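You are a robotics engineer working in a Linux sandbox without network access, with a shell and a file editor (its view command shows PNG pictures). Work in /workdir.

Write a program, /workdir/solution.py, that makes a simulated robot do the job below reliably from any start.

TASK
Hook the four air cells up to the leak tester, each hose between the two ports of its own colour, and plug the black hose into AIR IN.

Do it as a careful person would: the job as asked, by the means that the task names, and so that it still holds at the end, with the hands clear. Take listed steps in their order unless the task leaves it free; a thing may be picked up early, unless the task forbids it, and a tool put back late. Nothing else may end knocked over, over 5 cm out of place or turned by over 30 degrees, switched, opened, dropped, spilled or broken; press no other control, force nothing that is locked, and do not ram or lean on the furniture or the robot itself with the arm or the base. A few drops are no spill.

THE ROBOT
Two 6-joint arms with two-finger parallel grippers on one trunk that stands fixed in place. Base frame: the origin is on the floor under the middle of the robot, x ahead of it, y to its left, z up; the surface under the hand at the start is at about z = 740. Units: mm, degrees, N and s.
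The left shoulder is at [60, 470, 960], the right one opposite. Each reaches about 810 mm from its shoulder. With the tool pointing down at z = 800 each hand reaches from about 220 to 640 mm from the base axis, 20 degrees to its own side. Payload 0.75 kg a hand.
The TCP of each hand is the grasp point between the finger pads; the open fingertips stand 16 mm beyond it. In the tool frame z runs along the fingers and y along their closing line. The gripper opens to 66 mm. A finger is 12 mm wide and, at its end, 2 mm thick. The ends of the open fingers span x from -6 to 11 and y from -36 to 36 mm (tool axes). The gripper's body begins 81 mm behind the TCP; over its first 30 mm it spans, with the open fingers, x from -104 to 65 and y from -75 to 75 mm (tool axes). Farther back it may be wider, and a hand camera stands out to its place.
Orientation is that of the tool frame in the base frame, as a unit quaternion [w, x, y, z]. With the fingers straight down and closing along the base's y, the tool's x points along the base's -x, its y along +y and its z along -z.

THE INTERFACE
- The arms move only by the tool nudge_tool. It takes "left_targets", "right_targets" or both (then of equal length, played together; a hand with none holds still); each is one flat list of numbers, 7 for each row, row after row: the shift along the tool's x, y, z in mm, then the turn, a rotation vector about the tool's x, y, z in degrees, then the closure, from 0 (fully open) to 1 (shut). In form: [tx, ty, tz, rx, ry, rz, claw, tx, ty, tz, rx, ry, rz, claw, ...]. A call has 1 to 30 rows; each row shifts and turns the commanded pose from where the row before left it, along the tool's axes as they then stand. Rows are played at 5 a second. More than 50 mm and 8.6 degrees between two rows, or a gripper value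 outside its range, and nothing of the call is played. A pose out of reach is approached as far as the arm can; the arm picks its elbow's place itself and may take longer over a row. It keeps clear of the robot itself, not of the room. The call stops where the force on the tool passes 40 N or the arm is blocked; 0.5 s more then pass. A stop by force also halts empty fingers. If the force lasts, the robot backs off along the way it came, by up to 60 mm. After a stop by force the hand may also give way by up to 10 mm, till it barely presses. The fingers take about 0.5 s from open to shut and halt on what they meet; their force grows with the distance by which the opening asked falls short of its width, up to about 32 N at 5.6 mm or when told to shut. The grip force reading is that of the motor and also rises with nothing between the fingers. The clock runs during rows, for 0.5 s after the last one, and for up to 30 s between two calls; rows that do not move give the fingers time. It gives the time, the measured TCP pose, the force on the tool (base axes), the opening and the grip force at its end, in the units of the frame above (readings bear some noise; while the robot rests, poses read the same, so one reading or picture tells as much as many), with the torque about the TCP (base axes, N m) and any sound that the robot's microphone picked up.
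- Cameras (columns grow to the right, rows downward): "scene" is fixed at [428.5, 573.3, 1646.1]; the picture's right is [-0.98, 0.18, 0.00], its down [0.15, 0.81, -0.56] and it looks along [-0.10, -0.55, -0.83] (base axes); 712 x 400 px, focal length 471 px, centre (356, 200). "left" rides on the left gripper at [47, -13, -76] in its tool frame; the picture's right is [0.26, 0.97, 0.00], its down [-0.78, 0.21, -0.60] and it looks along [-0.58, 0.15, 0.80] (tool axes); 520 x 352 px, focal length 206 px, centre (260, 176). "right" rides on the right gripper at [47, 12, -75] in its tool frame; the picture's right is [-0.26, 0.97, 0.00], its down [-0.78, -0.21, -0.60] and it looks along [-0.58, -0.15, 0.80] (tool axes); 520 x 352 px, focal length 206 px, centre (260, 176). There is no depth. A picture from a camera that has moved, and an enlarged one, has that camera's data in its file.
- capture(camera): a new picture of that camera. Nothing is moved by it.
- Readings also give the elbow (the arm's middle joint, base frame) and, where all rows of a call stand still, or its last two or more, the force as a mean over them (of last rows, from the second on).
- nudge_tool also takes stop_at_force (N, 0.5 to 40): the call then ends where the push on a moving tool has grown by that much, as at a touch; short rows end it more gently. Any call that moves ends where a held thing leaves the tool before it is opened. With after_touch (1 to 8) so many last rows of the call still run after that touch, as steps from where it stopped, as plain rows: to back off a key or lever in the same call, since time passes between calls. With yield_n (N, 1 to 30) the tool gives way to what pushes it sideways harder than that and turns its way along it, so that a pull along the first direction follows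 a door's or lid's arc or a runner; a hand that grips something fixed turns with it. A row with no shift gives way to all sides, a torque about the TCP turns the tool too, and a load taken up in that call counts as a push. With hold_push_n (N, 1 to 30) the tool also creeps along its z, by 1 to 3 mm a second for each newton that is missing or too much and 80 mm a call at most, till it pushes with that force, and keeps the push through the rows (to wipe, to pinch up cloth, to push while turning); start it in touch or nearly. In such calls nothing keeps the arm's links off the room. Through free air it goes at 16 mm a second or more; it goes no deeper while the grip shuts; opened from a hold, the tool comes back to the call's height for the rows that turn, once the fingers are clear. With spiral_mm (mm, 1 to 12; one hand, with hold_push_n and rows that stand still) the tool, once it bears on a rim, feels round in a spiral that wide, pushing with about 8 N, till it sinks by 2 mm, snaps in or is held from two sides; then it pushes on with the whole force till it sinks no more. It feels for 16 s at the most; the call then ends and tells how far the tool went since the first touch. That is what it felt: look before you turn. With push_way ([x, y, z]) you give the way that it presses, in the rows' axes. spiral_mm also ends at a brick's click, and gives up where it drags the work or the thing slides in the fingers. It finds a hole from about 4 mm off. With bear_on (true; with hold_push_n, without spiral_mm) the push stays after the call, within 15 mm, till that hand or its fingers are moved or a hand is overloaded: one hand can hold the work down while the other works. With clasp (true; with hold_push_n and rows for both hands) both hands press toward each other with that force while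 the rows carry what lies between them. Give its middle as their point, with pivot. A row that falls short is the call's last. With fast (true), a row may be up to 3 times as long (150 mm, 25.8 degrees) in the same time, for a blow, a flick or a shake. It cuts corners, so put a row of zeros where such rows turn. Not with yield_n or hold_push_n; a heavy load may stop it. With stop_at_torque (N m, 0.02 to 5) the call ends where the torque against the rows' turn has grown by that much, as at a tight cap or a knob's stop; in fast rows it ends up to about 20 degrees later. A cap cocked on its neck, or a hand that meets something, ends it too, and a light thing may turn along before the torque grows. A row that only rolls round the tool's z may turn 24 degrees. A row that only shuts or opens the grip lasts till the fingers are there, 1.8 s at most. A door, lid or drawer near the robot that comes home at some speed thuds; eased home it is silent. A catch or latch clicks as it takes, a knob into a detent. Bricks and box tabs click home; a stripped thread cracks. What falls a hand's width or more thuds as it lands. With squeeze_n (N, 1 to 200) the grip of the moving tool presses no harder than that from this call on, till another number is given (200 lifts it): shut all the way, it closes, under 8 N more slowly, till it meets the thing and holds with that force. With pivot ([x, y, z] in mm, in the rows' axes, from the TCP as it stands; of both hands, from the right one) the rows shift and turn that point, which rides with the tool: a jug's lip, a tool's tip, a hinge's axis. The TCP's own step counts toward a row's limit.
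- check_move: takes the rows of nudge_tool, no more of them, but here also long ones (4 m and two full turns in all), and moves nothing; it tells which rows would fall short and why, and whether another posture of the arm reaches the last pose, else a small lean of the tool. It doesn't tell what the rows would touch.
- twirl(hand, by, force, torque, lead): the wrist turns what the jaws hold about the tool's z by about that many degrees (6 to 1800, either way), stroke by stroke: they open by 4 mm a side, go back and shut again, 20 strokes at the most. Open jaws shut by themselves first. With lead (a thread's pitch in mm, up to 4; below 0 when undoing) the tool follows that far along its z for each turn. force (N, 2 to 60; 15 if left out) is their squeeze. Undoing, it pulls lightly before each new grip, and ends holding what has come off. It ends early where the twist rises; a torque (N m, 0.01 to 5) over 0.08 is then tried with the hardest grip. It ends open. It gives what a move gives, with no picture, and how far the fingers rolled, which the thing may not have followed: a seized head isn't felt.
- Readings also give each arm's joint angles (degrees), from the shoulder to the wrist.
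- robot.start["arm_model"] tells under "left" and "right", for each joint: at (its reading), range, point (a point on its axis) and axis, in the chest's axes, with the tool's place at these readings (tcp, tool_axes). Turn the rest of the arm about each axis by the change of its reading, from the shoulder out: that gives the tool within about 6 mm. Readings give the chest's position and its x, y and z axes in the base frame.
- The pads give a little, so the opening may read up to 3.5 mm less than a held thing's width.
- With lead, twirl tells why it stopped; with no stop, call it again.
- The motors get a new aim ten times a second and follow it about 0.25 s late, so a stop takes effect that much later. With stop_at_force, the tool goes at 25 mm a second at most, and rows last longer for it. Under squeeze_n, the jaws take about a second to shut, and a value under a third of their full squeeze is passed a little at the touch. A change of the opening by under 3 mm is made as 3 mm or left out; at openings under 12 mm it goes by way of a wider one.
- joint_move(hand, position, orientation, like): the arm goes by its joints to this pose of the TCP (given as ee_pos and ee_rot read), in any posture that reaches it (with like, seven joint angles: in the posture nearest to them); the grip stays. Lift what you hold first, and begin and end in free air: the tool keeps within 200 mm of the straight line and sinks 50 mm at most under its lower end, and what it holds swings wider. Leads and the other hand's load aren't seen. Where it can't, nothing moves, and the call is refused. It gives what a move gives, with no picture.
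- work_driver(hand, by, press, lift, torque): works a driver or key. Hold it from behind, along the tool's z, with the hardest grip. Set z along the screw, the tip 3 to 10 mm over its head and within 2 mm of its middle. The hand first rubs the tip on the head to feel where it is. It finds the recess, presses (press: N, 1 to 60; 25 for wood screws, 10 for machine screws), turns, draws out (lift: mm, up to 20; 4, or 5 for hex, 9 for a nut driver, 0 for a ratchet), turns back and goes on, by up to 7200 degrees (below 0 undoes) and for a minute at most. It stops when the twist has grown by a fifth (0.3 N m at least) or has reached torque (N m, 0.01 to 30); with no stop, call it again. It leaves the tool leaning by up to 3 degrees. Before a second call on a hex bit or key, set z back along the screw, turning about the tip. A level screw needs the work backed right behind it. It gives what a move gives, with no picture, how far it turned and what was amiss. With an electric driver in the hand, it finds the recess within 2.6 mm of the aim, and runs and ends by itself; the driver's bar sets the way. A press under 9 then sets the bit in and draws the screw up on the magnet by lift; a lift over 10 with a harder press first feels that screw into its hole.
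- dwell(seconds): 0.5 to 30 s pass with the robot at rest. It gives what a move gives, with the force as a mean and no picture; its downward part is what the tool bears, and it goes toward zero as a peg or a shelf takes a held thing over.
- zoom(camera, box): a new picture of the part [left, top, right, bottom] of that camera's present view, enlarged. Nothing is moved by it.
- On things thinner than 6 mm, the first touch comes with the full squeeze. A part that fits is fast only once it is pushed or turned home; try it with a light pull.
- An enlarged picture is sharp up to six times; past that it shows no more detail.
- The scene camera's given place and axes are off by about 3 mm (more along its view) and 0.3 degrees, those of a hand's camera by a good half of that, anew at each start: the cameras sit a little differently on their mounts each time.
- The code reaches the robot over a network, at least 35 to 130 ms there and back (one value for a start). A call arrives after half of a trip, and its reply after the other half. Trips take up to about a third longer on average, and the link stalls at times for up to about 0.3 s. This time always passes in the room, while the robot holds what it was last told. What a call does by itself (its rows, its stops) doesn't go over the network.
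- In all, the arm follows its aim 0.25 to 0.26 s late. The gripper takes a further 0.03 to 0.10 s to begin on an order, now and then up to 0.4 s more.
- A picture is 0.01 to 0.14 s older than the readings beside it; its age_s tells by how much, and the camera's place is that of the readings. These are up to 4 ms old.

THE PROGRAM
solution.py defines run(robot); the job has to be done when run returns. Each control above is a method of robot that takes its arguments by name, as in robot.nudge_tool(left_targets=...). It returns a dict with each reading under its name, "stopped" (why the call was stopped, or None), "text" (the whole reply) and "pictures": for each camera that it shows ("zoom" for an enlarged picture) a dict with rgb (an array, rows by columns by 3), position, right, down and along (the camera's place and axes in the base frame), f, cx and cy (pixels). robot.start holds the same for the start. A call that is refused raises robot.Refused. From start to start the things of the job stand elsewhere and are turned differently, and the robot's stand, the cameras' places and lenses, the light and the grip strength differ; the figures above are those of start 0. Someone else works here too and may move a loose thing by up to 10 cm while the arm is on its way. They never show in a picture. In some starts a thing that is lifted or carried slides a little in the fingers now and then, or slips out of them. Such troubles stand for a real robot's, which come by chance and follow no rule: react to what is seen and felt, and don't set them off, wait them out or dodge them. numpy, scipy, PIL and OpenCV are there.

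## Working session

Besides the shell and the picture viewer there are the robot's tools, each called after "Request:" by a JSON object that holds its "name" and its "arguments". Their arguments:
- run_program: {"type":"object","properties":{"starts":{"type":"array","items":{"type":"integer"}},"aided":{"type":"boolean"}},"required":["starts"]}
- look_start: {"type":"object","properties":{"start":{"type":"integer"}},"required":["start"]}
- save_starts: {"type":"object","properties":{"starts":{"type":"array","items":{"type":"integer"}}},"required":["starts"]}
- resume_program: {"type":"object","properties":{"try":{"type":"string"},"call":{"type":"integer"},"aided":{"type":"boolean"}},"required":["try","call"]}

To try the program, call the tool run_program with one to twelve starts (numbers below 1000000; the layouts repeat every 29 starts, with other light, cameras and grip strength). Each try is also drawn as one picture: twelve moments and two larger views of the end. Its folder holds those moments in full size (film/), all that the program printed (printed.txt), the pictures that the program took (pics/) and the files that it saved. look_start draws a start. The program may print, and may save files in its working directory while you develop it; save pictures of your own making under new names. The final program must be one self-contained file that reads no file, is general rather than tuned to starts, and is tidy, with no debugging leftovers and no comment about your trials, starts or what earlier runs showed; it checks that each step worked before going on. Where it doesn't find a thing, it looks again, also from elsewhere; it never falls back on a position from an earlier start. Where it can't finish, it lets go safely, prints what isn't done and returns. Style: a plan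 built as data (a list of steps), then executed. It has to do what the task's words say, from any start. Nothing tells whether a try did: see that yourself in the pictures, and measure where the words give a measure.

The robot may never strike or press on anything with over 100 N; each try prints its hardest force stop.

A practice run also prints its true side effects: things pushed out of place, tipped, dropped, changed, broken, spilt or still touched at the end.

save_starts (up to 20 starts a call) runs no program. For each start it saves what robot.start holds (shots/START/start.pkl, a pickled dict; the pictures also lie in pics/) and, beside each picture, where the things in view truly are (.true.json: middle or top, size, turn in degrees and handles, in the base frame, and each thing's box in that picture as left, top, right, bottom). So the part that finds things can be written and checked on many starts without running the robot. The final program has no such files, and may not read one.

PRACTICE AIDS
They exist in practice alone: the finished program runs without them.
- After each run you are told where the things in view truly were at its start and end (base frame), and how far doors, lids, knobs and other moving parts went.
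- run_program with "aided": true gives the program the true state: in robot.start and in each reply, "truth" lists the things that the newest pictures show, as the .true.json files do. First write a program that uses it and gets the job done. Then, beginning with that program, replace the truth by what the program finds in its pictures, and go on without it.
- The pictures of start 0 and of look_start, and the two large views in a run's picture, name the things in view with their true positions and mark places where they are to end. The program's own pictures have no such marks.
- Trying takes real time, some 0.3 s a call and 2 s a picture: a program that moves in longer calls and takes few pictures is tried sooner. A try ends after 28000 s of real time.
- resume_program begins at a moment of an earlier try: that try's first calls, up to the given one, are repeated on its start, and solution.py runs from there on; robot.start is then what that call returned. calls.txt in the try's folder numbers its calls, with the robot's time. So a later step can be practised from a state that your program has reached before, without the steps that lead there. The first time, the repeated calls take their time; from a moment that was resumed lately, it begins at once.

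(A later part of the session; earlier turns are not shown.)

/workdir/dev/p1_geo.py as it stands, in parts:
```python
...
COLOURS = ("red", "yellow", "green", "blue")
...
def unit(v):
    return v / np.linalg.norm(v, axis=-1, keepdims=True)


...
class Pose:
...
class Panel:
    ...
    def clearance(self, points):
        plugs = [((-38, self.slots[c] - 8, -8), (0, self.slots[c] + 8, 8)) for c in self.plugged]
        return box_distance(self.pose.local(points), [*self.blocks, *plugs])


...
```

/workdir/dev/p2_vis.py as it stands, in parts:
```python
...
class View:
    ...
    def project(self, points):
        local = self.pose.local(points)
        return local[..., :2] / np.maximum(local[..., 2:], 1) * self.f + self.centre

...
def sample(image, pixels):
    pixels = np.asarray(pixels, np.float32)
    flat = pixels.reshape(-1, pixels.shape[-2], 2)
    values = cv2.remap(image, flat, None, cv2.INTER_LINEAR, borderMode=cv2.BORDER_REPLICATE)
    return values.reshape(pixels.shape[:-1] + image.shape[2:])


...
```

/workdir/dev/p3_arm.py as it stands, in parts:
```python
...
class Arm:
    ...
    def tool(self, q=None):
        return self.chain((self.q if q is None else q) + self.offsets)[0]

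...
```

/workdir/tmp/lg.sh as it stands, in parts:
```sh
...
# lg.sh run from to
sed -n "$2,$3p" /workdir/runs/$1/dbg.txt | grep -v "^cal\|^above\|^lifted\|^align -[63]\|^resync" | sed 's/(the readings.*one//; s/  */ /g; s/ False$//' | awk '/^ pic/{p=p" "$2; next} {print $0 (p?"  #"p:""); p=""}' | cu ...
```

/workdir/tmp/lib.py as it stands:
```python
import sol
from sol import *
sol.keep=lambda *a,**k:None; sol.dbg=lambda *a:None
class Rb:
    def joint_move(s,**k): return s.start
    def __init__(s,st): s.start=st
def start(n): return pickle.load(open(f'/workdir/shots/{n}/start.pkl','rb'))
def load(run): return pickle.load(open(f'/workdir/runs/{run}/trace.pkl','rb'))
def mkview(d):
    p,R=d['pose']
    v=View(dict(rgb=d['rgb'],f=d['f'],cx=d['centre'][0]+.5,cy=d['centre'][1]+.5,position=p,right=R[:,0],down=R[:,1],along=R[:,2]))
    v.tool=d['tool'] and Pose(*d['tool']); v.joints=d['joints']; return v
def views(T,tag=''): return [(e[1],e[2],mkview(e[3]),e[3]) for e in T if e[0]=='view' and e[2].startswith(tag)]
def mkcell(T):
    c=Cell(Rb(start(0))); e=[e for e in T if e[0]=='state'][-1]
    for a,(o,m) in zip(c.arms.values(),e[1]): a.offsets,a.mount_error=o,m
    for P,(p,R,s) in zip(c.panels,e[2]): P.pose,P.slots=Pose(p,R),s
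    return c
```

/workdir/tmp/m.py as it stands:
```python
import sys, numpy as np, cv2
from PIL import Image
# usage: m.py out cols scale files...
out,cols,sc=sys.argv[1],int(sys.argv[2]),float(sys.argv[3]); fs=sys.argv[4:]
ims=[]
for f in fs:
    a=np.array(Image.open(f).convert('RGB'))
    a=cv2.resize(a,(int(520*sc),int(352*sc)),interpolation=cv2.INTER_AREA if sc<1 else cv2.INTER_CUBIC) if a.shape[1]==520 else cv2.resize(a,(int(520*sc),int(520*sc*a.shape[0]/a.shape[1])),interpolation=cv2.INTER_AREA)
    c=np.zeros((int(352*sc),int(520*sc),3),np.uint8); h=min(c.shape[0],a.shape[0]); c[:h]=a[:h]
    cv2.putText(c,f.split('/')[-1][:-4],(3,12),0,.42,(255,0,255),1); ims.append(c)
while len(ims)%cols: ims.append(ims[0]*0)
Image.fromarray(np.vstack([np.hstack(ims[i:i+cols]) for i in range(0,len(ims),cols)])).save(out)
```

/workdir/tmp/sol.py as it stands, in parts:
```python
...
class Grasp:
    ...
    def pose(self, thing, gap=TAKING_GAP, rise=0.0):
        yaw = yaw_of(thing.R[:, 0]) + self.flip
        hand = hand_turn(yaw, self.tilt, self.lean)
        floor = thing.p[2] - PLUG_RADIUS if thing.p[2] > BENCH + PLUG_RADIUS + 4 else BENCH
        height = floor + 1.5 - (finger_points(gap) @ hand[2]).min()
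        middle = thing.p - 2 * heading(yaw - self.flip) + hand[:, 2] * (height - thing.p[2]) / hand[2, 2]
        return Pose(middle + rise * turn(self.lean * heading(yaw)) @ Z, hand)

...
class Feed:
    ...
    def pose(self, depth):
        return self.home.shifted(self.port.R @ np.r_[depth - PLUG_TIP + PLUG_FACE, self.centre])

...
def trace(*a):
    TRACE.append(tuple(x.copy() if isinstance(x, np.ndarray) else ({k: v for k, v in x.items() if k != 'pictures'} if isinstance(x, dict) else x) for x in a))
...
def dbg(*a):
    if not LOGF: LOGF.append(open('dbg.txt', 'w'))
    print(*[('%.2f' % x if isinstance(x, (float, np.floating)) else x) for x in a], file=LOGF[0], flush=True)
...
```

Request:
{"name": "run_program", "arguments": {"starts": [139,141,142,143,144,117,119,120,121,126,130,135]}}

```text
start 139: the program ran to its end; ended at 699 s after 599 calls; force stops 10, the hardest at 40 N; side effects: none; picture: runs/021_start139/film.png
truly, at the start (base frame, mm): green hose middle [339.0, -30.0, 743.0]; green hose plug middle [339.0, 289.0, 748.0], turned 3.0 degrees; green hose plug middle [335.0, -348.0, 748.0], turned -4.0 degrees; red hose middle [457.0, -157.0, 744.0]; red hose plug middle [387.0, 154.0, 748.0], turned -165.0 degrees; red hose plug middle [509.0, -471.0, 748.0], turned -170.0 degrees; blue hose middle [431.0, -41.0, 743.0]; blue hose plug middle [432.0, 272.0, 748.0], turned 155.0 degrees; blue hose plug middle [445.0, -356.0, 748.0], turned 4.0 degrees; yellow hose middle [523.0, -39.0, 743.0]; yellow hose plug middle [530.0, 280.0, 748.0], turned 2.0 degrees; yellow hose plug middle [512.0, -357.0, 748.0], turned -6.0 degrees; black hose middle [424.0, 391.0, 746.0]; black hose plug middle [468.0, 345.0, 748.0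], turned 69.0 degrees
truly, at the end (base frame, mm): green hose middle [452.0, -100.0, 766.0]; green hose plug middle [553.0, 97.0, 785.0], turned 84.0 degrees; green hose plug middle [552.0, -331.0, 785.0], turned -88.0 degrees; red hose middle [413.0, 27.0, 762.0]; red hose plug middle [553.0, 213.0, 785.0], turned 89.0 degrees; red hose plug middle [553.0, -163.0, 785.0], turned -87.0 degrees; blue hose middle [400.0, -107.0, 758.0]; blue hose plug middle [553.0, 39.0, 785.0], turned -86.0 degrees; blue hose plug middle [553.0, -247.0, 785.0], turned -89.0 degrees; yellow hose middle [395.0, 40.0, 755.0]; yellow hose plug middle [553.0, 155.0, 785.0], turned -79.0 degrees; yellow hose plug middle [553.0, -79.0, 785.0], turned 83.0 degrees; black hose middle [461.0, 329.0, 760.0]; black hose plug middle [553.0, 271.0, 785.0], turned 91.0 degrees
time 698.7

start 141: the program ran to its end; ended at 680 s after 551 calls; force stops 0; side effects: none; picture: runs/021_start141/film.png
truly, at the start (base frame, mm): green hose middle [238.0, -28.0, 743.0]; green hose plug middle [238.0, 290.0, 748.0], turned 3.0 degrees; green hose plug middle [234.0, -347.0, 748.0], turned -4.0 degrees; red hose middle [283.0, -47.0, 743.0]; red hose plug middle [296.0, 271.0, 748.0], turned 11.0 degrees; red hose plug middle [267.0, -365.0, 748.0], turned -11.0 degrees; blue hose middle [332.0, -122.0, 743.0]; blue hose plug middle [341.0, 196.0, 748.0], turned -1.0 degrees; blue hose plug middle [318.0, -440.0, 748.0], turned -3.0 degrees; yellow hose middle [409.0, -48.0, 743.0]; yellow hose plug middle [397.0, 270.0, 748.0], turned 5.0 degrees; yellow hose plug middle [417.0, -367.0, 748.0], turned -2.0 degrees; black hose middle [340.0, 372.0, 746.0]; black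 hose plug middle [414.0, 326.0, 748.0], turned 48.0 degrees
truly, at the end (base frame, mm): green hose middle [327.0, -118.0, 758.0]; green hose plug middle [453.0, 97.0, 785.0], turned -85.0 degrees; green hose plug middle [453.0, -331.0, 785.0], turned -91.0 degrees; red hose middle [314.0, 25.0, 762.0]; red hose plug middle [454.0, 213.0, 785.0], turned 88.0 degrees; red hose plug middle [453.0, -163.0, 785.0], turned -89.0 degrees; blue hose middle [301.0, -120.0, 758.0]; blue hose plug middle [453.0, 39.0, 785.0], turned -61.0 degrees; blue hose plug middle [452.0, -247.0, 785.0], turned -77.0 degrees; yellow hose middle [297.0, 27.0, 756.0]; yellow hose plug middle [453.0, 155.0, 785.0], turned 86.0 degrees; yellow hose plug middle [453.0, -79.0, 785.0], turned -86.0 degrees; black hose middle [362.0, 329.0, 755.0]; black hose plug middle [453.0, 271.0, 785.0], turned 89.0 degrees
time 679.5

start 142: the program ran to its end; ended at 721 s after 558 calls; force stops 0; side effects: none; picture: runs/021_start142/film.png
truly, at the start (base frame, mm): green hose middle [432.0, -307.0, 743.0]; green hose plug middle [466.0, 2.0, 748.0], turned 130.0 degrees; green hose plug middle [403.0, -620.0, 748.0], turned -1.0 degrees; red hose middle [390.0, -221.0, 743.0]; red hose plug middle [388.0, 98.0, 748.0], turned 20.0 degrees; red hose plug middle [390.0, -539.0, 748.0], turned -5.0 degrees; blue hose middle [464.0, -204.0, 745.0]; blue hose plug middle [445.0, 109.0, 748.0], turned -11.0 degrees; blue hose plug middle [554.0, -507.0, 748.0], turned 24.0 degrees; yellow hose middle [509.0, -165.0, 743.0]; yellow hose plug middle [511.0, 154.0, 748.0], turned 3.0 degrees; yellow hose plug middle [502.0, -483.0, 748.0], turned -12.0 degrees; black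 hose middle [427.0, 263.0, 746.0]; black hose plug middle [478.0, 204.0, 748.0], turned 62.0 degrees
truly, at the end (base frame, mm): green hose middle [440.0, -198.0, 759.0]; green hose plug middle [553.0, -3.0, 785.0], turned 89.0 degrees; green hose plug middle [553.0, -431.0, 785.0], turned -90.0 degrees; red hose middle [414.0, -71.0, 759.0]; red hose plug middle [553.0, 113.0, 785.0], turned -85.0 degrees; red hose plug middle [553.0, -263.0, 785.0], turned -90.0 degrees; blue hose middle [414.0, -172.0, 761.0]; blue hose plug middle [552.0, -61.0, 785.0], turned 87.0 degrees; blue hose plug middle [553.0, -347.0, 785.0], turned -89.0 degrees; yellow hose middle [410.0, -94.0, 758.0]; yellow hose plug middle [553.0, 55.0, 785.0], turned -87.0 degrees; yellow hose plug middle [553.0, -179.0, 785.0], turned 84.0 degrees; black hose middle [460.0, 230.0, 758.0]; black hose plug middle [552.0, 171.0, 785.0], turned 88.0 degrees
time 721.4

start 143: the program ran to its end; ended at 654 s after 536 calls; force stops 2, the hardest at 40 N; side effects: none; picture: runs/021_start143/film.png
truly, at the start (base frame, mm): green hose middle [309.0, -115.0, 743.0]; green hose plug middle [310.0, 204.0, 748.0], turned 2.0 degrees; green hose plug middle [304.0, -433.0, 748.0], turned -4.0 degrees; red hose middle [355.0, -69.0, 743.0]; red hose plug middle [366.0, 249.0, 748.0], turned 11.0 degrees; red hose plug middle [342.0, -387.0, 748.0], turned -11.0 degrees; blue hose middle [375.0, -156.0, 743.0]; blue hose plug middle [374.0, 162.0, 748.0], turned 1.0 degrees; blue hose plug middle [371.0, -475.0, 748.0], turned -2.0 degrees; yellow hose middle [491.0, -157.0, 743.0]; yellow hose plug middle [481.0, 161.0, 748.0], turned 8.0 degrees; yellow hose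 plug middle [514.0, -474.0, 748.0], turned 12.0 degrees; black hose middle [374.0, 348.0, 746.0]; black hose plug middle [418.0, 305.0, 748.0], turned 69.0 degrees
truly, at the end (base frame, mm): green hose middle [377.0, -164.0, 759.0]; green hose plug middle [503.0, 47.0, 785.0], turned -78.0 degrees; green hose plug middle [503.0, -381.0, 785.0], turned -88.0 degrees; red hose middle [367.0, -37.0, 757.0]; red hose plug middle [503.0, 163.0, 785.0], turned 88.0 degrees; red hose plug middle [503.0, -213.0, 785.0], turned -81.0 degrees; blue hose middle [362.0, -117.0, 761.0]; blue hose plug middle [503.0, -11.0, 785.0], turned -88.0 degrees; blue hose plug middle [503.0, -297.0, 785.0], turned -86.0 degrees; yellow hose middle [349.0, 2.0, 758.0]; yellow hose plug middle [503.0, 105.0, 785.0], turned -44.0 degrees; yellow hose plug middle [503.0, -129.0, 785.0], turned 86.0 degrees; black hose middle [411.0, 279.0, 759.0]; black hose plug middle [503.0, 221.0, 785.0], turned 90.0 degrees
time 653.7

start 144: the program ran to its end; ended at 581 s after 510 calls; force stops 1, the hardest at 40 N; side effects: none; picture: runs/021_start144/film.png
truly, at the start (base frame, mm): green hose middle [296.0, -158.0, 743.0]; green hose plug middle [297.0, 161.0, 748.0], turned 2.0 degrees; green hose plug middle [290.0, -476.0, 748.0], turned -4.0 degrees; red hose middle [463.0, -195.0, 743.0]; red hose plug middle [472.0, 123.0, 748.0], turned 12.0 degrees; red hose plug middle [451.0, -513.0, 748.0], turned -10.0 degrees; blue hose middle [370.0, -147.0, 743.0]; blue hose plug middle [360.0, 171.0, 748.0], turned 3.0 degrees; blue hose plug middle [376.0, -465.0, 748.0], turned 0.0 degrees; yellow hose middle [418.0, -75.0, 743.0]; yellow hose plug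 middle [390.0, 242.0, 748.0], turned 7.0 degrees; yellow hose plug middle [443.0, -393.0, 748.0], turned 1.0 degrees; black hose middle [383.0, 324.0, 746.0]; black hose plug middle [443.0, 257.0, 748.0], turned -76.0 degrees
truly, at the end (base frame, mm): green hose middle [380.0, -161.0, 756.0]; green hose plug middle [503.0, 47.0, 785.0], turned 88.0 degrees; green hose plug middle [503.0, -381.0, 785.0], turned -89.0 degrees; red hose middle [366.0, -31.0, 756.0]; red hose plug middle [503.0, 163.0, 785.0], turned 89.0 degrees; red hose plug middle [503.0, -213.0, 785.0], turned -87.0 degrees; blue hose middle [349.0, -157.0, 760.0]; blue hose plug middle [502.0, -11.0, 785.0], turned -87.0 degrees; blue hose plug middle [503.0, -297.0, 785.0], turned 4.0 degrees; yellow hose middle [347.0, -21.0, 758.0]; yellow hose plug middle [503.0, 105.0, 785.0], turned -26.0 degrees; yellow hose plug middle [503.0, -129.0, 785.0], turned -24.0 degrees; black hose middle [410.0, 282.0, 757.0]; black hose plug middle [503.0, 221.0, 785.0], turned 88.0 degrees
time 581.1

start 117: the program ran to its end; ended at 683 s after 552 calls; force stops 1, the hardest at 40 N; side effects: none; picture: runs/021_start117/film.png
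truly, at the start (base frame, mm): green hose middle [358.0, -68.0, 744.0]; green hose plug middle [433.0, 237.0, 748.0], turned 159.0 degrees; green hose plug middle [357.0, -380.0, 748.0], turned 7.0 degrees; red hose middle [394.0, -73.0, 744.0]; red hose plug middle [264.0, 186.0, 712.0], turned -91.0 degrees; red hose plug middle [378.0, -376.0, 748.0], turned 162.0 degrees; blue hose middle [485.0, -192.0, 744.0]; blue hose plug middle [533.0, 118.0, 748.0], turned -179.0 degrees; blue hose plug middle [448.0, -505.0, 748.0], turned 179.0 degrees; yellow hose middle [491.0, -114.0, 743.0]; yellow hose plug middle [455.0, 200.0, 748.0], turned 5.0 degrees; yellow hose plug middle [530.0, -426.0, 748.0], turned -11.0 degrees; black hose middle [427.0, 327.0, 746.0]; black hose plug middle [478.0, 269.0, 748.0], turned 56.0 degrees
truly, at the end (base frame, mm): green hose middle [432.0, -149.0, 761.0]; green hose plug middle [553.0, 47.0, 785.0], turned -89.0 degrees; green hose plug middle [553.0, -381.0, 785.0], turned 88.0 degrees; red hose middle [499.0, 5.0, 759.0]; red hose plug middle [553.0, 163.0, 785.0], turned -90.0 degrees; red hose plug middle [553.0, -213.0, 785.0], turned -90.0 degrees; blue hose middle [403.0, -161.0, 758.0]; blue hose plug middle [553.0, -11.0, 785.0], turned 88.0 degrees; blue hose plug middle [553.0, -297.0, 784.0], turned -87.0 degrees; yellow hose middle [405.0, -44.0, 755.0]; yellow hose plug middle [553.0, 105.0, 785.0], turned 85.0 degrees; yellow hose plug middle [553.0, -129.0, 785.0], turned -55.0 degrees; black hose middle [461.0, 279.0, 758.0]; black hose plug middle [553.0, 221.0, 785.0], turned 87.0 degrees
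time 683.1

start 119: the program ran to its end; ended at 645 s after 572 calls; force stops 1, the hardest at 40 N; side effects: none; picture: runs/021_start119/film.png
truly, at the start (base frame, mm): green hose middle [473.0, -216.0, 743.0]; green hose plug middle [531.0, 95.0, 748.0], turned -13.0 degrees; green hose plug middle [441.0, -532.0, 748.0], turned -13.0 degrees; red hose middle [363.0, -86.0, 743.0]; red hose plug middle [333.0, 231.0, 748.0], turned 22.0 degrees; red hose plug middle [403.0, -402.0, 748.0], turned 118.0 degrees; blue hose middle [404.0, -160.0, 743.0]; blue hose plug middle [432.0, 157.0, 748.0], turned -3.0 degrees; blue hose plug middle [371.0, -477.0, 748.0], turned -9.0 degrees; yellow hose middle [503.0, -112.0, 744.0]; yellow hose plug middle [505.0, 203.0, 748.0], turned -14.0 degrees; yellow hose plug middle [521.0, -427.0, 748.0], turned -2.0 degrees; black hose middle [428.0, 338.0, 746.0]; black hose plug middle [483.0, 298.0, 748.0], turned 69.0 degrees
truly, at the end (base frame, mm): green hose middle [429.0, -167.0, 757.0]; green hose plug middle [553.0, 47.0, 785.0], turned -86.0 degrees; green hose plug middle [553.0, -381.0, 785.0], turned -89.0 degrees; red hose middle [414.0, -34.0, 757.0]; red hose plug middle [553.0, 163.0, 785.0], turned 88.0 degrees; red hose plug middle [553.0, -214.0, 785.0], turned -90.0 degrees; blue hose middle [399.0, -149.0, 759.0]; blue hose plug middle [552.0, -11.0, 785.0], turned -88.0 degrees; blue hose plug middle [553.0, -297.0, 785.0], turned -80.0 degrees; yellow hose middle [397.0, -27.0, 757.0]; yellow hose plug middle [553.0, 105.0, 785.0], turned 86.0 degrees; yellow hose plug middle [553.0, -129.0, 785.0], turned 85.0 degrees; black hose middle [462.0, 277.0, 758.0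]; black hose plug middle [554.0, 221.0, 785.0], turned 90.0 degrees
time 645.4

start 120: the program ran to its end; ended at 816 s after 610 calls; force stops 0; side effects: none; picture: runs/021_start120/film.png
truly, at the start (base frame, mm): green hose middle [305.0, -255.0, 743.0]; green hose plug middle [319.0, 63.0, 748.0], turned 1.0 degrees; green hose plug middle [288.0, -573.0, 748.0], turned -7.0 degrees; red hose middle [268.0, -176.0, 743.0]; red hose plug middle [256.0, 143.0, 748.0], turned 15.0 degrees; red hose plug middle [276.0, -494.0, 748.0], turned -7.0 degrees; blue hose middle [342.0, -181.0, 743.0]; blue hose plug middle [343.0, 137.0, 748.0], turned 1.0 degrees; blue hose plug middle [336.0, -500.0, 748.0], turned -2.0 degrees; yellow hose middle [452.0, -213.0, 743.0]; yellow hose plug middle [449.0, 106.0, 748.0], turned 3.0 degrees; yellow hose plug middle [451.0, -531.0, 748.0], turned -4.0 degrees; black hose middle [325.0, 294.0, 746.0]; black hose plug middle [370.0, 237.0, 748.0], turned 55.0 degrees
truly, at the end (base frame, mm): green hose middle [325.0, -217.0, 764.0]; green hose plug middle [453.0, -3.0, 785.0], turned 88.0 degrees; green hose plug middle [453.0, -431.0, 785.0], turned 89.0 degrees; red hose middle [320.0, -77.0, 756.0]; red hose plug middle [453.0, 113.0, 785.0], turned -77.0 degrees; red hose plug middle [453.0, -263.0, 785.0], turned -89.0 degrees; blue hose middle [312.0, -233.0, 763.0]; blue hose plug middle [452.0, -61.0, 785.0], turned -90.0 degrees; blue hose plug middle [453.0, -347.0, 785.0], turned 86.0 degrees; yellow hose middle [300.0, -87.0, 757.0]; yellow hose plug middle [453.0, 55.0, 785.0], turned -89.0 degrees; yellow hose plug middle [453.0, -179.0, 785.0], turned -88.0 degrees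; black hose middle [361.0, 229.0, 759.0]; black hose plug middle [453.0, 171.0, 785.0], turned 92.0 degrees
time 816.3

start 121: the program ran to its end; ended at 553 s after 493 calls; force stops 0; side effects: none; picture: runs/021_start121/film.png
truly, at the start (base frame, mm): green hose middle [352.0, -225.0, 743.0]; green hose plug middle [367.0, 93.0, 748.0], turned 0.0 degrees; green hose plug middle [332.0, -543.0, 748.0], turned -7.0 degrees; red hose middle [279.0, -150.0, 743.0]; red hose plug middle [265.0, 168.0, 748.0], turned 15.0 degrees; red hose plug middle [289.0, -469.0, 748.0], turned -6.0 degrees; blue hose middle [324.0, -128.0, 743.0]; blue hose plug middle [315.0, 191.0, 748.0], turned 3.0 degrees; blue hose plug middle [328.0, -446.0, 748.0], turned 0.0 degrees; yellow hose middle [425.0, -134.0, 743.0]; yellow hose plug middle [419.0, 184.0, 748.0], turned 4.0 degrees; yellow hose plug middle [427.0, -453.0, 748.0], turned -3.0 degrees; black hose middle [335.0, 347.0, 746.0]; black hose plug middle [399.0, 306.0, 748.0], turned 54.0 degrees
truly, at the end (base frame, mm): green hose middle [329.0, -158.0, 761.0]; green hose plug middle [453.0, 47.0, 785.0], turned 91.0 degrees; green hose plug middle [453.0, -381.0, 785.0], turned -90.0 degrees; red hose middle [314.0, -25.0, 760.0]; red hose plug middle [453.0, 163.0, 785.0], turned 87.0 degrees; red hose plug middle [453.0, -213.0, 785.0], turned -91.0 degrees; blue hose middle [300.0, -162.0, 759.0]; blue hose plug middle [453.0, -11.0, 785.0], turned -88.0 degrees; blue hose plug middle [453.0, -297.0, 785.0], turned -87.0 degrees; yellow hose middle [333.0, -75.0, 760.0]; yellow hose plug middle [453.0, 105.0, 785.0], turned -82.0 degrees; yellow hose plug middle [453.0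, -129.0, 785.0], turned -88.0 degrees; black hose middle [362.0, 277.0, 757.0]; black hose plug middle [453.0, 221.0, 785.0], turned 91.0 degrees
time 553.1

start 126: the program ran to its end; ended at 638 s after 521 calls; force stops 0; side effects: none; picture: runs/021_start126/film.png
truly, at the start (base frame, mm): green hose middle [246.0, -113.0, 743.0]; green hose plug middle [253.0, 205.0, 748.0], turned 1.0 degrees; green hose plug middle [234.0, -432.0, 748.0], turned -5.0 degrees; red hose middle [403.0, -205.0, 744.0]; red hose plug middle [418.0, 112.0, 748.0], turned -180.0 degrees; red hose plug middle [387.0, -522.0, 748.0], turned 177.0 degrees; blue hose middle [377.0, -205.0, 744.0]; blue hose plug middle [323.0, 109.0, 748.0], turned 10.0 degrees; blue hose plug middle [427.0, -520.0, 748.0], turned 8.0 degrees; yellow hose middle [387.0, -122.0, 745.0]; yellow hose plug middle [401.0, 195.0, 748.0], turned -5.0 degrees; yellow hose plug middle [371.0, -438.0, 748.0], turned 9.0 degrees; black hose middle [328.0, 331.0, 746.0]; black hose plug middle [384.0, 286.0, 748.0], turned 66.0 degrees
truly, at the end (base frame, mm): green hose middle [331.0, -156.0, 759.0]; green hose plug middle [453.0, 47.0, 785.0], turned -86.0 degrees; green hose plug middle [452.0, -381.0, 785.0], turned -89.0 degrees; red hose middle [314.0, -30.0, 758.0]; red hose plug middle [453.0, 163.0, 785.0], turned 87.0 degrees; red hose plug middle [453.0, -213.0, 785.0], turned -85.0 degrees; blue hose middle [306.0, -182.0, 757.0]; blue hose plug middle [453.0, -11.0, 785.0], turned -87.0 degrees; blue hose plug middle [453.0, -297.0, 785.0], turned -93.0 degrees; yellow hose middle [309.0, -53.0, 757.0]; yellow hose plug middle [453.0, 105.0, 785.0], turned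 -70.0 degrees; yellow hose plug middle [453.0, -129.0, 785.0], turned -88.0 degrees; black hose middle [361.0, 279.0, 758.0]; black hose plug middle [454.0, 221.0, 785.0], turned 89.0 degrees
time 638.2

start 130: the program ran to its end; ended at 668 s after 551 calls; force stops 0; side effects: none; picture: runs/021_start130/film.png
truly, at the start (base frame, mm): green hose middle [441.0, -164.0, 743.0]; green hose plug middle [466.0, 153.0, 748.0], turned -1.0 degrees; green hose plug middle [413.0, -482.0, 748.0], turned -9.0 degrees; red hose middle [366.0, -33.0, 743.0]; red hose plug middle [339.0, 284.0, 748.0], turned 18.0 degrees; red hose plug middle [390.0, -351.0, 748.0], turned -4.0 degrees; blue hose middle [475.0, -70.0, 746.0]; blue hose plug middle [529.0, 234.0, 748.0], turned -177.0 degrees; blue hose plug middle [450.0, -378.0, 748.0], turned 178.0 degrees; yellow hose middle [479.0, -97.0, 743.0]; yellow hose plug middle [493.0, 219.0, 748.0], turned -13.0 degrees; yellow hose plug middle [478.0, -415.0, 748.0], turned -6.0 degrees; black hose middle [444.0, 358.0, 746.0]; black hose plug middle [522.0, 305.0, 748.0], turned 43.0 degrees
truly, at the end (base frame, mm): green hose middle [428.0, -105.0, 761.0]; green hose plug middle [553.0, 97.0, 785.0], turned 89.0 degrees; green hose plug middle [553.0, -331.0, 786.0], turned -94.0 degrees; red hose middle [432.0, -6.0, 760.0]; red hose plug middle [553.0, 213.0, 785.0], turned 86.0 degrees; red hose plug middle [553.0, -163.0, 785.0], turned -89.0 degrees; blue hose middle [401.0, -119.0, 760.0]; blue hose plug middle [553.0, 39.0, 785.0], turned 78.0 degrees; blue hose plug middle [553.0, -247.0, 785.0], turned -89.0 degrees; yellow hose middle [423.0, -11.0, 757.0]; yellow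 hose plug middle [553.0, 155.0, 785.0], turned 89.0 degrees; yellow hose plug middle [553.0, -79.0, 785.0], turned -86.0 degrees; black hose middle [461.0, 328.0, 755.0]; black hose plug middle [553.0, 271.0, 785.0], turned 88.0 degrees
time 668.2

start 135: the program ran to its end; ended at 725 s after 608 calls; force stops 2, the hardest at 40 N; side effects: none; picture: runs/021_start135/film.png
truly, at the start (base frame, mm): green hose middle [317.0, -252.0, 743.0]; green hose plug middle [314.0, 66.0, 748.0], turned 3.0 degrees; green hose plug middle [317.0, -571.0, 748.0], turned -3.0 degrees; red hose middle [288.0, -161.0, 743.0]; red hose plug middle [283.0, 157.0, 748.0], turned 14.0 degrees; red hose plug middle [290.0, -480.0, 748.0], turned -8.0 degrees; blue hose middle [443.0, -272.0, 743.0]; blue hose plug middle [439.0, 46.0, 748.0], turned 3.0 degrees; blue hose plug middle [462.0, -589.0, 748.0], turned 14.0 degrees; yellow hose middle [415.0, -198.0, 743.0]; yellow hose plug middle [434.0, 120.0, 748.0], turned -1.0 degrees; yellow hose plug middle [391.0, -516.0, 748.0], turned -8.0 degrees; black hose middle [334.0, 278.0, 746.0]; black hose plug middle [398.0, 241.0, 748.0], turned 67.0 degrees
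truly, at the end (base frame, mm): green hose middle [325.0, -213.0, 762.0]; green hose plug middle [453.0, -3.0, 785.0], turned 88.0 degrees; green hose plug middle [453.0, -431.0, 785.0], turned 88.0 degrees; red hose middle [314.0, -76.0, 758.0]; red hose plug middle [453.0, 113.0, 785.0], turned 78.0 degrees; red hose plug middle [452.0, -263.0, 785.0], turned -88.0 degrees; blue hose middle [301.0, -217.0, 756.0]; blue hose plug middle [453.0, -61.0, 785.0], turned -89.0 degrees; blue hose plug middle [453.0, -347.0, 785.0], turned -72.0 degrees; yellow hose middle [323.0, -119.0, 758.0]; yellow hose plug middle [452.0, 55.0, 785.0], turned 89.0 degrees; yellow hose plug middle [453.0, -179.0, 785.0], turned -89.0 degrees; black hose middle [361.0, 228.0, 756.0]; black hose plug middle [453.0, 171.0, 785.0], turned 84.0 degrees
time 725.1
```

```bash
cd /workdir; sed -n 308,412p runs/021_start139/dbg.txt | grep -v "^cal\|^above\|^lifted\|^align -[63]" | sed 's/(the readings.*one//; s/  */ /g; s/ False$//; s/stopped in row 1 (right hand): the force on the tool passed its limit//' | cut -c1-125
```

```text
 pic 74 seat
seat yellow 0.67 [-0.45 0.07 -0.01] [-0.11 -0.15 0.22]
===== rescue the yellow hose's plug for the tester 3 t 420.60
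===== connect the red hose's plug for the rack 9 t 420.60
 pic 75 seek
seek [(459.3, -306.5, 748.0, -56, 0)]
 pic 76 seek
seek [(460.1, -303.4, 744.9, -58, -1)]
GRASP right 40 0 0.00 direct ease 18.81
 pic 77 seek
seek [(460.4, -303.9, 746.3, -57, 2)]
down 2 [ 1.32 -0.15 -0.41] [-13.2 -8.8 11.2]
shut [1.82 0.25 0.3 ] 14.80
 pic 78 port
port [-0.19 0.17 0.15] roll -12 room 31.79
 pic 79 held
held 0.57 5 [-0.64 0.01 13.51] was [-0.69 -0. 15.82] yaw -0.42 tilt 40.38 gap 14.80
align -10 [-7.59 -9.95 -2.57] [0. 0.] [ -7.1 -15.9 -4.2]
align -2.50 [ 0.05 -7.23 -0.62] [0. 0.] [ -0.6 -12.1 -5.1]
push 0.00 [ 0.17 -6.22 -4.93] [-24.1 -29.1 8.8]
STOP  at 40 N [] [ 529.83 -168.14 787.75]
resynced [ 529.73 -168.25 787.65] [ 1.35 -1.76 -0.69 -1.17 -1.04 0.11] [-3.4 -8.4 0.1]
push 7.00 [ 0.11 -10.56 -7.15] [-3.4 -8.4 0.1]
push 10.50 [ 0.37 -7.27 -5.53] [-18.8 -17.7 -7.7]
align -10 [-6.74 -7.28 -4.5 ] [0. 0.] [ 14.3 1.3 -11. ]
align -2.50 [-0.65 -7.03 -1.05] [0. 0.] [-16.8 -28.1 4.6]
STOP  at 40 N [] [ 529.73 -168.23 791.27]
resynced [ 529.64 -168.34 791.27] [ 1.33 -1.97 -1.01 -0.79 -1.04 -0.2 ] [ -9.4 -15.5 -2. ]
push 0.00 [ 0.06 -10.58 -3.4 ] [ -9.4 -15.5 -2. ]
STOP  at 40 N [] [ 530.24 -168.36 788.36]
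resynced [ 530.23 -167.86 788.76] [ 1.3 -1.92 -1.05 -0.64 -0.9 -0.27] [ -6.8 -12.4 -2.1]
push 3.50 [ 0.61 -10.05 -6.07] [ -6.8 -12.4 -2.1]
align -10 [-4.42 -7.29 -2.99] [0. 0.] [13.9 2.2 -9.5]
align -2.50 [ 0.53 -6.63 -0.59] [0. 0.] [ -8.5 -20.2 -8.1]
STOP  at 40 N [] [ 530.42 -168.12 788.75]
resynced [ 530.42 -167.45 788.96] [ 1.3 -2.17 -0.8 -0.97 -1.12 0.15] [ -8.5 -15.2 -2.6]
push 0.00 [ 0.82 -9.65 -5.78] [ -8.5 -15.2 -2.6]
push 3.50 [ 1.07 -6.92 -4.51] [-21.5 -25.2 1.1]
push 7.00 [ 1.08 -6.19 -4.33] [-21.9 -22.9 -9.7]
STOP  at 40 N [] [ 530.63 -167.85 789.16]
resynced [ 530.52 -167.55 789.36] [ 1.29 -2.11 -1.02 -0.57 -1.01 -0.26] [ -7.8 -14.8 -1.1]
push 10.50 [ 0.93 -9.36 -5.49] [ -7.8 -14.8 -1.1]
align -10 [-4.98 -6.63 -1.29] [0. 0.] [ 15.1 0.1 -10. ]
align -2.50 [ 0.95 -6.01 0.13] [0. 0.] [ 5.1 -6.8 -3.6]
STOP  at 40 N [] [ 530.72 -167.11 791.89]
resynced [ 530.71 -166.91 791.48] [ 1.32 -2.21 -0.96 -0.58 -0.98 -0.47] [-3.4 -7.8 -2.4]
push 0.00 [ 1.19 -9.13 -2.96] [-3.4 -7.8 -2.4]
STOP  at 40 N [] [ 530.85 -167.78 789.87]
resynced [ 530.74 -167.36 790.07] [ 1.22 -2.21 -0.9 -0.43 -1.22 -0.7 ] [ -5.8 -10.4 -2.6]
push 3.50 [ 1.13 -9.41 -4.74] [ -5.8 -10.4 -2.6]
align -10 [-5.08 -6.57 -1.42] [0. 0.] [15. 2.4 -9.3]
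align -2.50 [ 0.83 -6.17 -0.2 ] [0. 0.] [ 9.2 -1.8 -6.5]
STOP  at 40 N [] [ 530.53 -167.64 791.47]
resynced [ 530.41 -167.15 791.37] [ 1.32 -2.17 -1.03 -0.6 -0.81 0.09] [ -5.6 -11.5 -2.6]
push 0.00 [ 0.84 -8.93 -3.4 ] [ -5.6 -11.5 -2.6]
STOP  at 40 N [] [ 530.75 -167.97 789.06]
resynced [ 530.82 -167.35 789.56] [ 1.28 -2.14 -1.04 -0.37 -0.88 -0.59] [-4.4 -9.8 -2. ]
push 3.50 [ 1.22 -9.62 -5.17] [-4.4 -9.8 -2. ]
ASTRAY [ 521.23 -160.82 827.14] [ 507.73 -125.82 849.31]
resynced [ 523.69 -163.63 827.95] [ 1.68 -2.24 -0.68 -0.76 -1.32 -0.26] [ 1.1 -8.6 -4.1]
lay [ 475.42 -263.8 747.62] -45.00
SETBACK the right arm was held up
===== connect the red hose's plug for the rack 8 t 508.70
 pic 80 seat
seat red 0.00 [-174.98 0.06 0.11] [-0.8 -0.07 0.65]
 pic 81 seat
seat red 0.00 [-222.93 0.04 0.02] [-0.02 -0.38 0.07]
 pic 82 seek
seek [(469.4, -237.6, 748.0, -40, 1)]
 pic 83 seek
seek [(470.4, -235.7, 746.0, -40, 0)]
GRASP right 40 0 0.00 direct ease 18.81
 pic 84 seek
seek [(470.6, -236.2, 746.5, -39, 1)]
down 2 [ 0.54 1.49 -0.15] [-1.2 1. 10.4]
shut [0.91 2.12 0.15] 14.40
 pic 85 port
port [-0.25 -0.25 -0.09] roll -12 room 32.82
 pic 86 held
```

```bash
cd /workdir; R=runs/021_start139; python3 tmp/m.py tmp/a.png 3 0.8 $R/v075* $R/v077* $R/v078* $R/v079* $R/v080* $R/v082*; grep -n "cal right" $R/dbg.txt | tail -12 | cut -c1-140; cat > tmp/t55.py <<'E'
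from lib import *
T=load('021_start139'); c=mkcell(T)
on=False;n=0
for e in T:
    if e[0]=='view': on = 77<=e[1]<80
    if on and e[0]=='send' and n<22:
        n+=1; a=c.arms[e[1]]; t=a.tool(e[4]); print(e[2],t.p,a.tool(e[3]).p-t.p,e[5][e[1]+'_force'],e[5][e[1]+'_torque'],round(c.clearance(t)),(e[3]-e[4]).round(1))
print(c.rack.pose.p, c.rack.slots)
E
cd tmp; python3 t55.py
```

```text
26:cal right 3 [-0.    0.18 -0.29 -1.55 -0.35 -5.12] [ 0.84  0.32 -1.47] [ 569.51 -209.83  785.02] -0.58 res [0.05 0.05 0.05]
28:cal right 3 [-0.    0.3  -0.31 -1.39 -0.16 -5.23] [ 0.58  1.82 -2.11] [ 568.33 -210.06  785.1 ] -0.50 res [0.09 0.09 0.15]
30:cal right 3 [-0.    0.23 -0.22 -1.39 -0.19 -5.24] [ 1.13  1.71 -1.38] [ 569.06 -209.76  785.06] -0.45 res [0.03 0.03 0.09]
32:cal right 3 [-0.    0.25 -0.22 -1.41 -0.29 -5.16] [ 0.51  1.54 -1.54] [ 568.96 -210.12  784.95] -0.54 res [0.15 0.05 0.1 ]
34:cal right 3 [-0.    0.25 -0.22 -1.42 -0.28 -5.13] [ 0.68  1.54 -1.57] [ 568.96 -210.01  784.86] -0.56 res [0.11 0.14 0.18]
36:cal right 2 [-0.    0.26 -0.24 -1.42 -0.29 -5.12] [ 0.61  1.54 -1.72] [ 568.85 -209.97  784.83] -0.58 res [0.13 0.07]
38:cal right 4 [ 0.78  0.32 -0.25 -1.42 -0.3  -5.1 ] [ 0.61  1.72 -1.63] [563.79 156.74 784.69] 0.22 res [0.06 0.03 0.04 0.08]
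67:cal right 1 [ 0.78  0.32 -0.25 -1.42 -0.3  -5.08] [ 0.55  1.81 -1.62] [ 565.17 -203.05  784.39] 0.16 res [0.14]
283:cal right 1 [ 0.78  0.32 -0.25 -1.42 -0.3  -5.08] [ 0.55  1.79 -1.63] [ 565.16 -203.06  784.38] 0.17 res [0.03]
323:cal right 1 [ 0.78  0.33 -0.25 -1.42 -0.31 -5.07] [ 0.54  1.83 -1.58] [ 565.19 -203.03  784.36] 0.16 res [0.17]
409:cal right 1 [ 0.78  0.33 -0.25 -1.43 -0.3  -5.07] [ 0.58  1.83 -1.61] [ 565.17 -203.04  784.37] 0.17 res [0.34]
445:cal right 1 [ 0.78  0.33 -0.25 -1.43 -0.3  -5.08] [ 0.59  1.82 -1.61] [ 565.18 -203.04  784.37] 0.17 res [0.03]
2 [ 455.79 -293.86  771.03] [4.67 2.9  2.09] [-6.6, -5.0, 6.8] [-0.34, 0.14, -0.27] 31 [-0.2 -0.  -0.7 -0.1 -0.3 -0. ]
2 [ 455.63 -294.44  756.91] [4.52 2.87 0.31] [-13.2, -8.8, 11.2] [-0.2, 0.09, 0.03] 18 [-0.1  0.3 -0.8 -0.2 -0.2  0.7]
1 [ 455.33 -294.46  757.11] [5.52 3.51 9.64] [-8.1, -7.7, -0.1] [0.36, -0.1, 0.29] 18 [-0.  -1.2 -0.2 -0.5 -0.2  0.2]
1 [ 456.13 -294.05  757.62] [4.72 3.09 9.13] [0.8, 0.6, 0.4] [-0.39, 0.06, -0.13] 19 [-0.1 -1.2  0.  -0.4 -0.3  0.3]
4 [ 441.43 -274.69  801.86] [ 2.58  3.45 17.86] [11.7, 9.2, -8.8] [0.35, -0.14, 0.25] 63 [ 0.2 -2.4  0.   0.   0.7 -0.3]
13 [ 507.62 -185.41  844.63] [ 2.16 18.7  23.22] [-3.1, -11.4, -5.3] [-0.26, 0.21, -0.49] 49 [ 1.1 -2.  -0.8 -0.6 -1.3 -0.1]
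1 [ 508.1  -184.99  844.83] [ 1.67 18.29 23.02] [-0.7, -8.4, -4.2] [-0.25, 0.22, -0.52] 49 [ 1.1 -2.  -0.8 -0.6 -1.2 -0.2]
1 [ 508.4  -184.9   845.02] [ 1.38 18.19 22.82] [-0.9, -8.4, -3.9] [-0.27, 0.22, -0.47] 48 [ 1.2 -2.  -0.8 -0.6 -1.1 -0.1]
5 [ 518.08 -172.9   787.81] [ 1.18 16.    9.49] [-11.8, -17.2, 5.3] [-0.34, 0.1, -0.46] 32 [ 1.  -0.4 -0.8 -1.1 -0.9  0.9]
2 [ 522.2  -168.19  791.74] [ 1.25 26.98 29.32] [-7.1, -15.9, -4.2] [-0.32, -0.03, -0.41] 28 [ 1.7 -2.4 -0.9 -1.2 -1.4  0.4]
1 [ 525.24 -167.22  790.54] [-2.81 27.07 13.12] [-13.7, -23.9, 7.0] [-0.3, 0.05, -0.62] 25 [ 1.9 -0.7 -1.2 -0.8 -1.5 -0.1]
1 [ 527.95 -165.77  792.35] [-3.12 29.55 17.6 ] [-14.7, -27.5, 4.0] [-0.09, -0.04, -0.27] 22 [ 2.1 -1.1 -1.  -1.1 -1.6 -0.1]
1 [ 529.73 -165.82  793.06] [-1.4  31.5  27.74] [-7.5, -16.3, -0.7] [-0.26, 0.21, -0.59] 20 [ 2.1 -2.2 -1.1 -1.  -1.6 -0.2]
1 [ 529.44 -165.75  792.86] [-0.24 33.61 37.24] [-6.2, -18.0, -6.2] [-0.08, -0.02, -0.29] 21 [ 2.2 -3.2 -1.  -1.1 -1.7  0.2]
1 [ 529.72 -165.63  793.36] [ 0.13 33.53 35.21] [-0.6, -12.1, -5.1] [-0.26, 0.22, -0.62] 20 [ 2.2 -2.8 -1.2 -1.1 -1.6 -0.1]
1 [ 529.92 -164.67  789.34] [ 0.88 29.09 16.6 ] [-24.1, -29.1, 8.8] [-0.35, 0.03, -0.65] 20 [ 1.8 -0.6 -1.9 -0.9 -1.6 -0.9]
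1 [ 530.11 -168.22  787.53] [11.52 34.14 50.87] [-0.3, -0.8, 0.6] [0.25, -0.01, 0.27] 20 [ 1.5 -3.7 -2.  -2.8 -2.  -1.1]
1 [ 530.13 -165.66  788.73] [14.32 33.26 55.36] [-18.8, -17.7, -7.7] [0.23, 0.49, -0.57] 20 [ 1.3 -3.9 -2.3 -2.9 -1.8 -1.2]
1 [ 522.88 -165.78  789.32] [-3.45 31.04 36.5 ] [14.3, 1.3, -11.0] [-0.34, 0.01, -0.52] 27 [ 2.1 -3.7 -0.3 -0.2 -1.5 -0.8]
1 [ 524.19 -164.64  790.73] [ 1.84 34.17 42.25] [-2.4, -14.3, -8.2] [0.19, 0.1, -0.23] 26 [ 2.  -3.5 -1.4 -0.7 -1.5 -0.4]
1 [ 526.48 -164.91  792.03] [-1.2  28.47 16.24] [-15.3, -28.6, 4.8] [0.39, 0.01, 0.01] 24 [ 1.9 -0.6 -1.9 -0.1 -1.  -1.4]
1 [ 526.89 -165.21  792.04] [-0.66 27.57 16.58] [-12.6, -23.3, 4.6] [0.05, 0.08, -0.32] 23 [ 1.9 -0.6 -2.1 -0.1 -0.6 -1.5]
[ 565.15 -203.02  784.35] {'yellow': 126.0, 'red': 42.0, 'blue': -42.0, 'green': -126.0}
```

View /workdir/tmp/a.png

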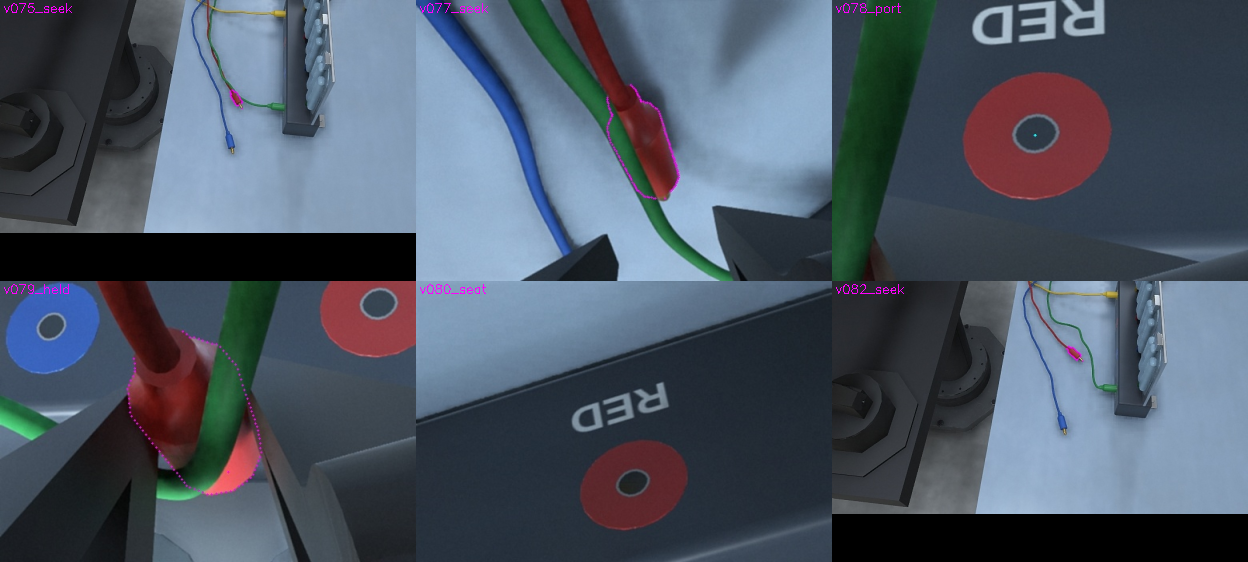

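```bash
cd /workdir/tmp; cat > t56.py <<'E'
from lib import *
import glob,re
def covered(view,colour,plug):
    side=unit(np.cross(plug.R[:,0],plug.p-view.pose.p))
    pts=np.array([plug.p+s*plug.R[:,0]+t*side for s in range(-14,15,2) for t in range(-6,7,2)])
    tint=np.max([view.tint(o) for o in COLOURS if o!=colour],0)
    return (sample(tint,view.project(pts))>0.5).mean()
nl=nh=0
for r in sorted(glob.glob('/workdir/runs/02[01]_*/trace.pkl'))+sorted(glob.glob('/workdir/runs/019_*/trace.pkl')):
    run=r.split('/')[3]; T=load(run); L=open(f'/workdir/runs/{run}/dbg.txt').read().split('\n')
    idx={int(l.split()[1]):i for i,l in enumerate(L) if l.startswith('  pic')}
    for k,tag,v,d in views(T):
        if not d['plugs'] or tag not in('seek','refit','held'): continue
        i=idx[k]
        if tag!='held' and not L[i+2].startswith('above'): continue
        nl+=tag!='held'; nh+=tag=='held'
        c=covered(v,d['colour'],Pose(*d['plugs'][0]))
        if c>0.03:
            j=i+1; out=[]
            while j<len(L) and not L[j].startswith(('=====','GRASP')):
                if L[j].startswith(('lifted','SETB','STOP','lay','seat','ASTRAY')): out.append(L[j][:12] if not L[j].startswith('SETB') else L[j][-22:])
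                j+=1
            print(run,k,tag,d['colour'],round(c,2),out[:6])
print(nl,nh)
E
python3 t56.py; cd ..; cat runs/019_*/dbg.txt runs/02[01]_*/dbg.txt | grep "^align" | tr -d '[]' | python3 -c "
import sys,numpy as np
a=np.array([[float(x) for x in l.split()[1:7]] for l in sys.stdin]); e=np.linalg.norm(a[:,2:4]-a[:,4:6],axis=1)
for d in (-10,-6.5,-3.5,-2.5): m=a[:,0]==d; print(d,m.sum(),np.percentile(e[m],[50,90]).round(1),np.sort(e[m])[-16:].round(1))"
```

```text
020_start116 79 seek yellow 0.18 ['lifted 14.40', 'seat yellow ']
020_start138 42 seek blue 0.27 ['lifted 14.70', 'seat blue 0.']
021_start119 49 seek yellow 0.55 ['lifted 0.00 ', ' is not in the fingers']
021_start121 49 seek green 0.11 ['lifted 14.80', 'seat green 0']
021_start130 53 seek yellow 0.11 ['lifted 13.70', 'STOP stopped', 'seat yellow ', 'seat yellow ', 'ter is not in its port']
021_start130 67 seek green 0.09 ['lifted 14.80', 'seat green 0']
021_start139 77 seek red 0.29 ['lifted 14.80', 'STOP stopped', 'STOP stopped', 'STOP stopped', 'STOP stopped', 'STOP stopped']
021_start139 79 held red 0.48 ['STOP stopped', 'STOP stopped', 'STOP stopped', 'STOP stopped', 'STOP stopped', 'STOP stopped']
021_start144 70 seek yellow 0.08 ['lifted 14.30', 'seat yellow ']
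019_start15 32 seek blue 0.3 ['lifted 14.70', 'lay [408.86 ']
019_start15 35 seek blue 0.23 ['lifted 17.80', ' is not in the fingers']
019_start24 93 seek green 0.48 ['ASTRAY [407.', ' right arm was held up']
316 289
-10 292 [1.3 2.7] [ 3.1  3.1  3.1  3.4  3.4  3.6  3.8  3.9  3.9  4.   5.2  6.7  6.8  7.9
  8.6 10.3]
-6.5 291 [1. 2.] [2.4 2.4 2.5 2.6 2.6 2.6 3.  3.  3.2 3.2 5.  5.4 5.7 6.9 7.1 9.5]
-3.5 291 [0.9 1.9] [2.2 2.2 2.2 2.3 2.3 2.4 2.5 2.5 2.6 2.8 3.  5.7 5.8 6.6 6.8 7.7]
-2.5 91 [1.2 2.7] [2.1 2.1 2.2 2.3 2.4 2.6 2.7 2.9 3.1 3.1 3.5 6.  6.2 6.7 7.1 7.3]
```

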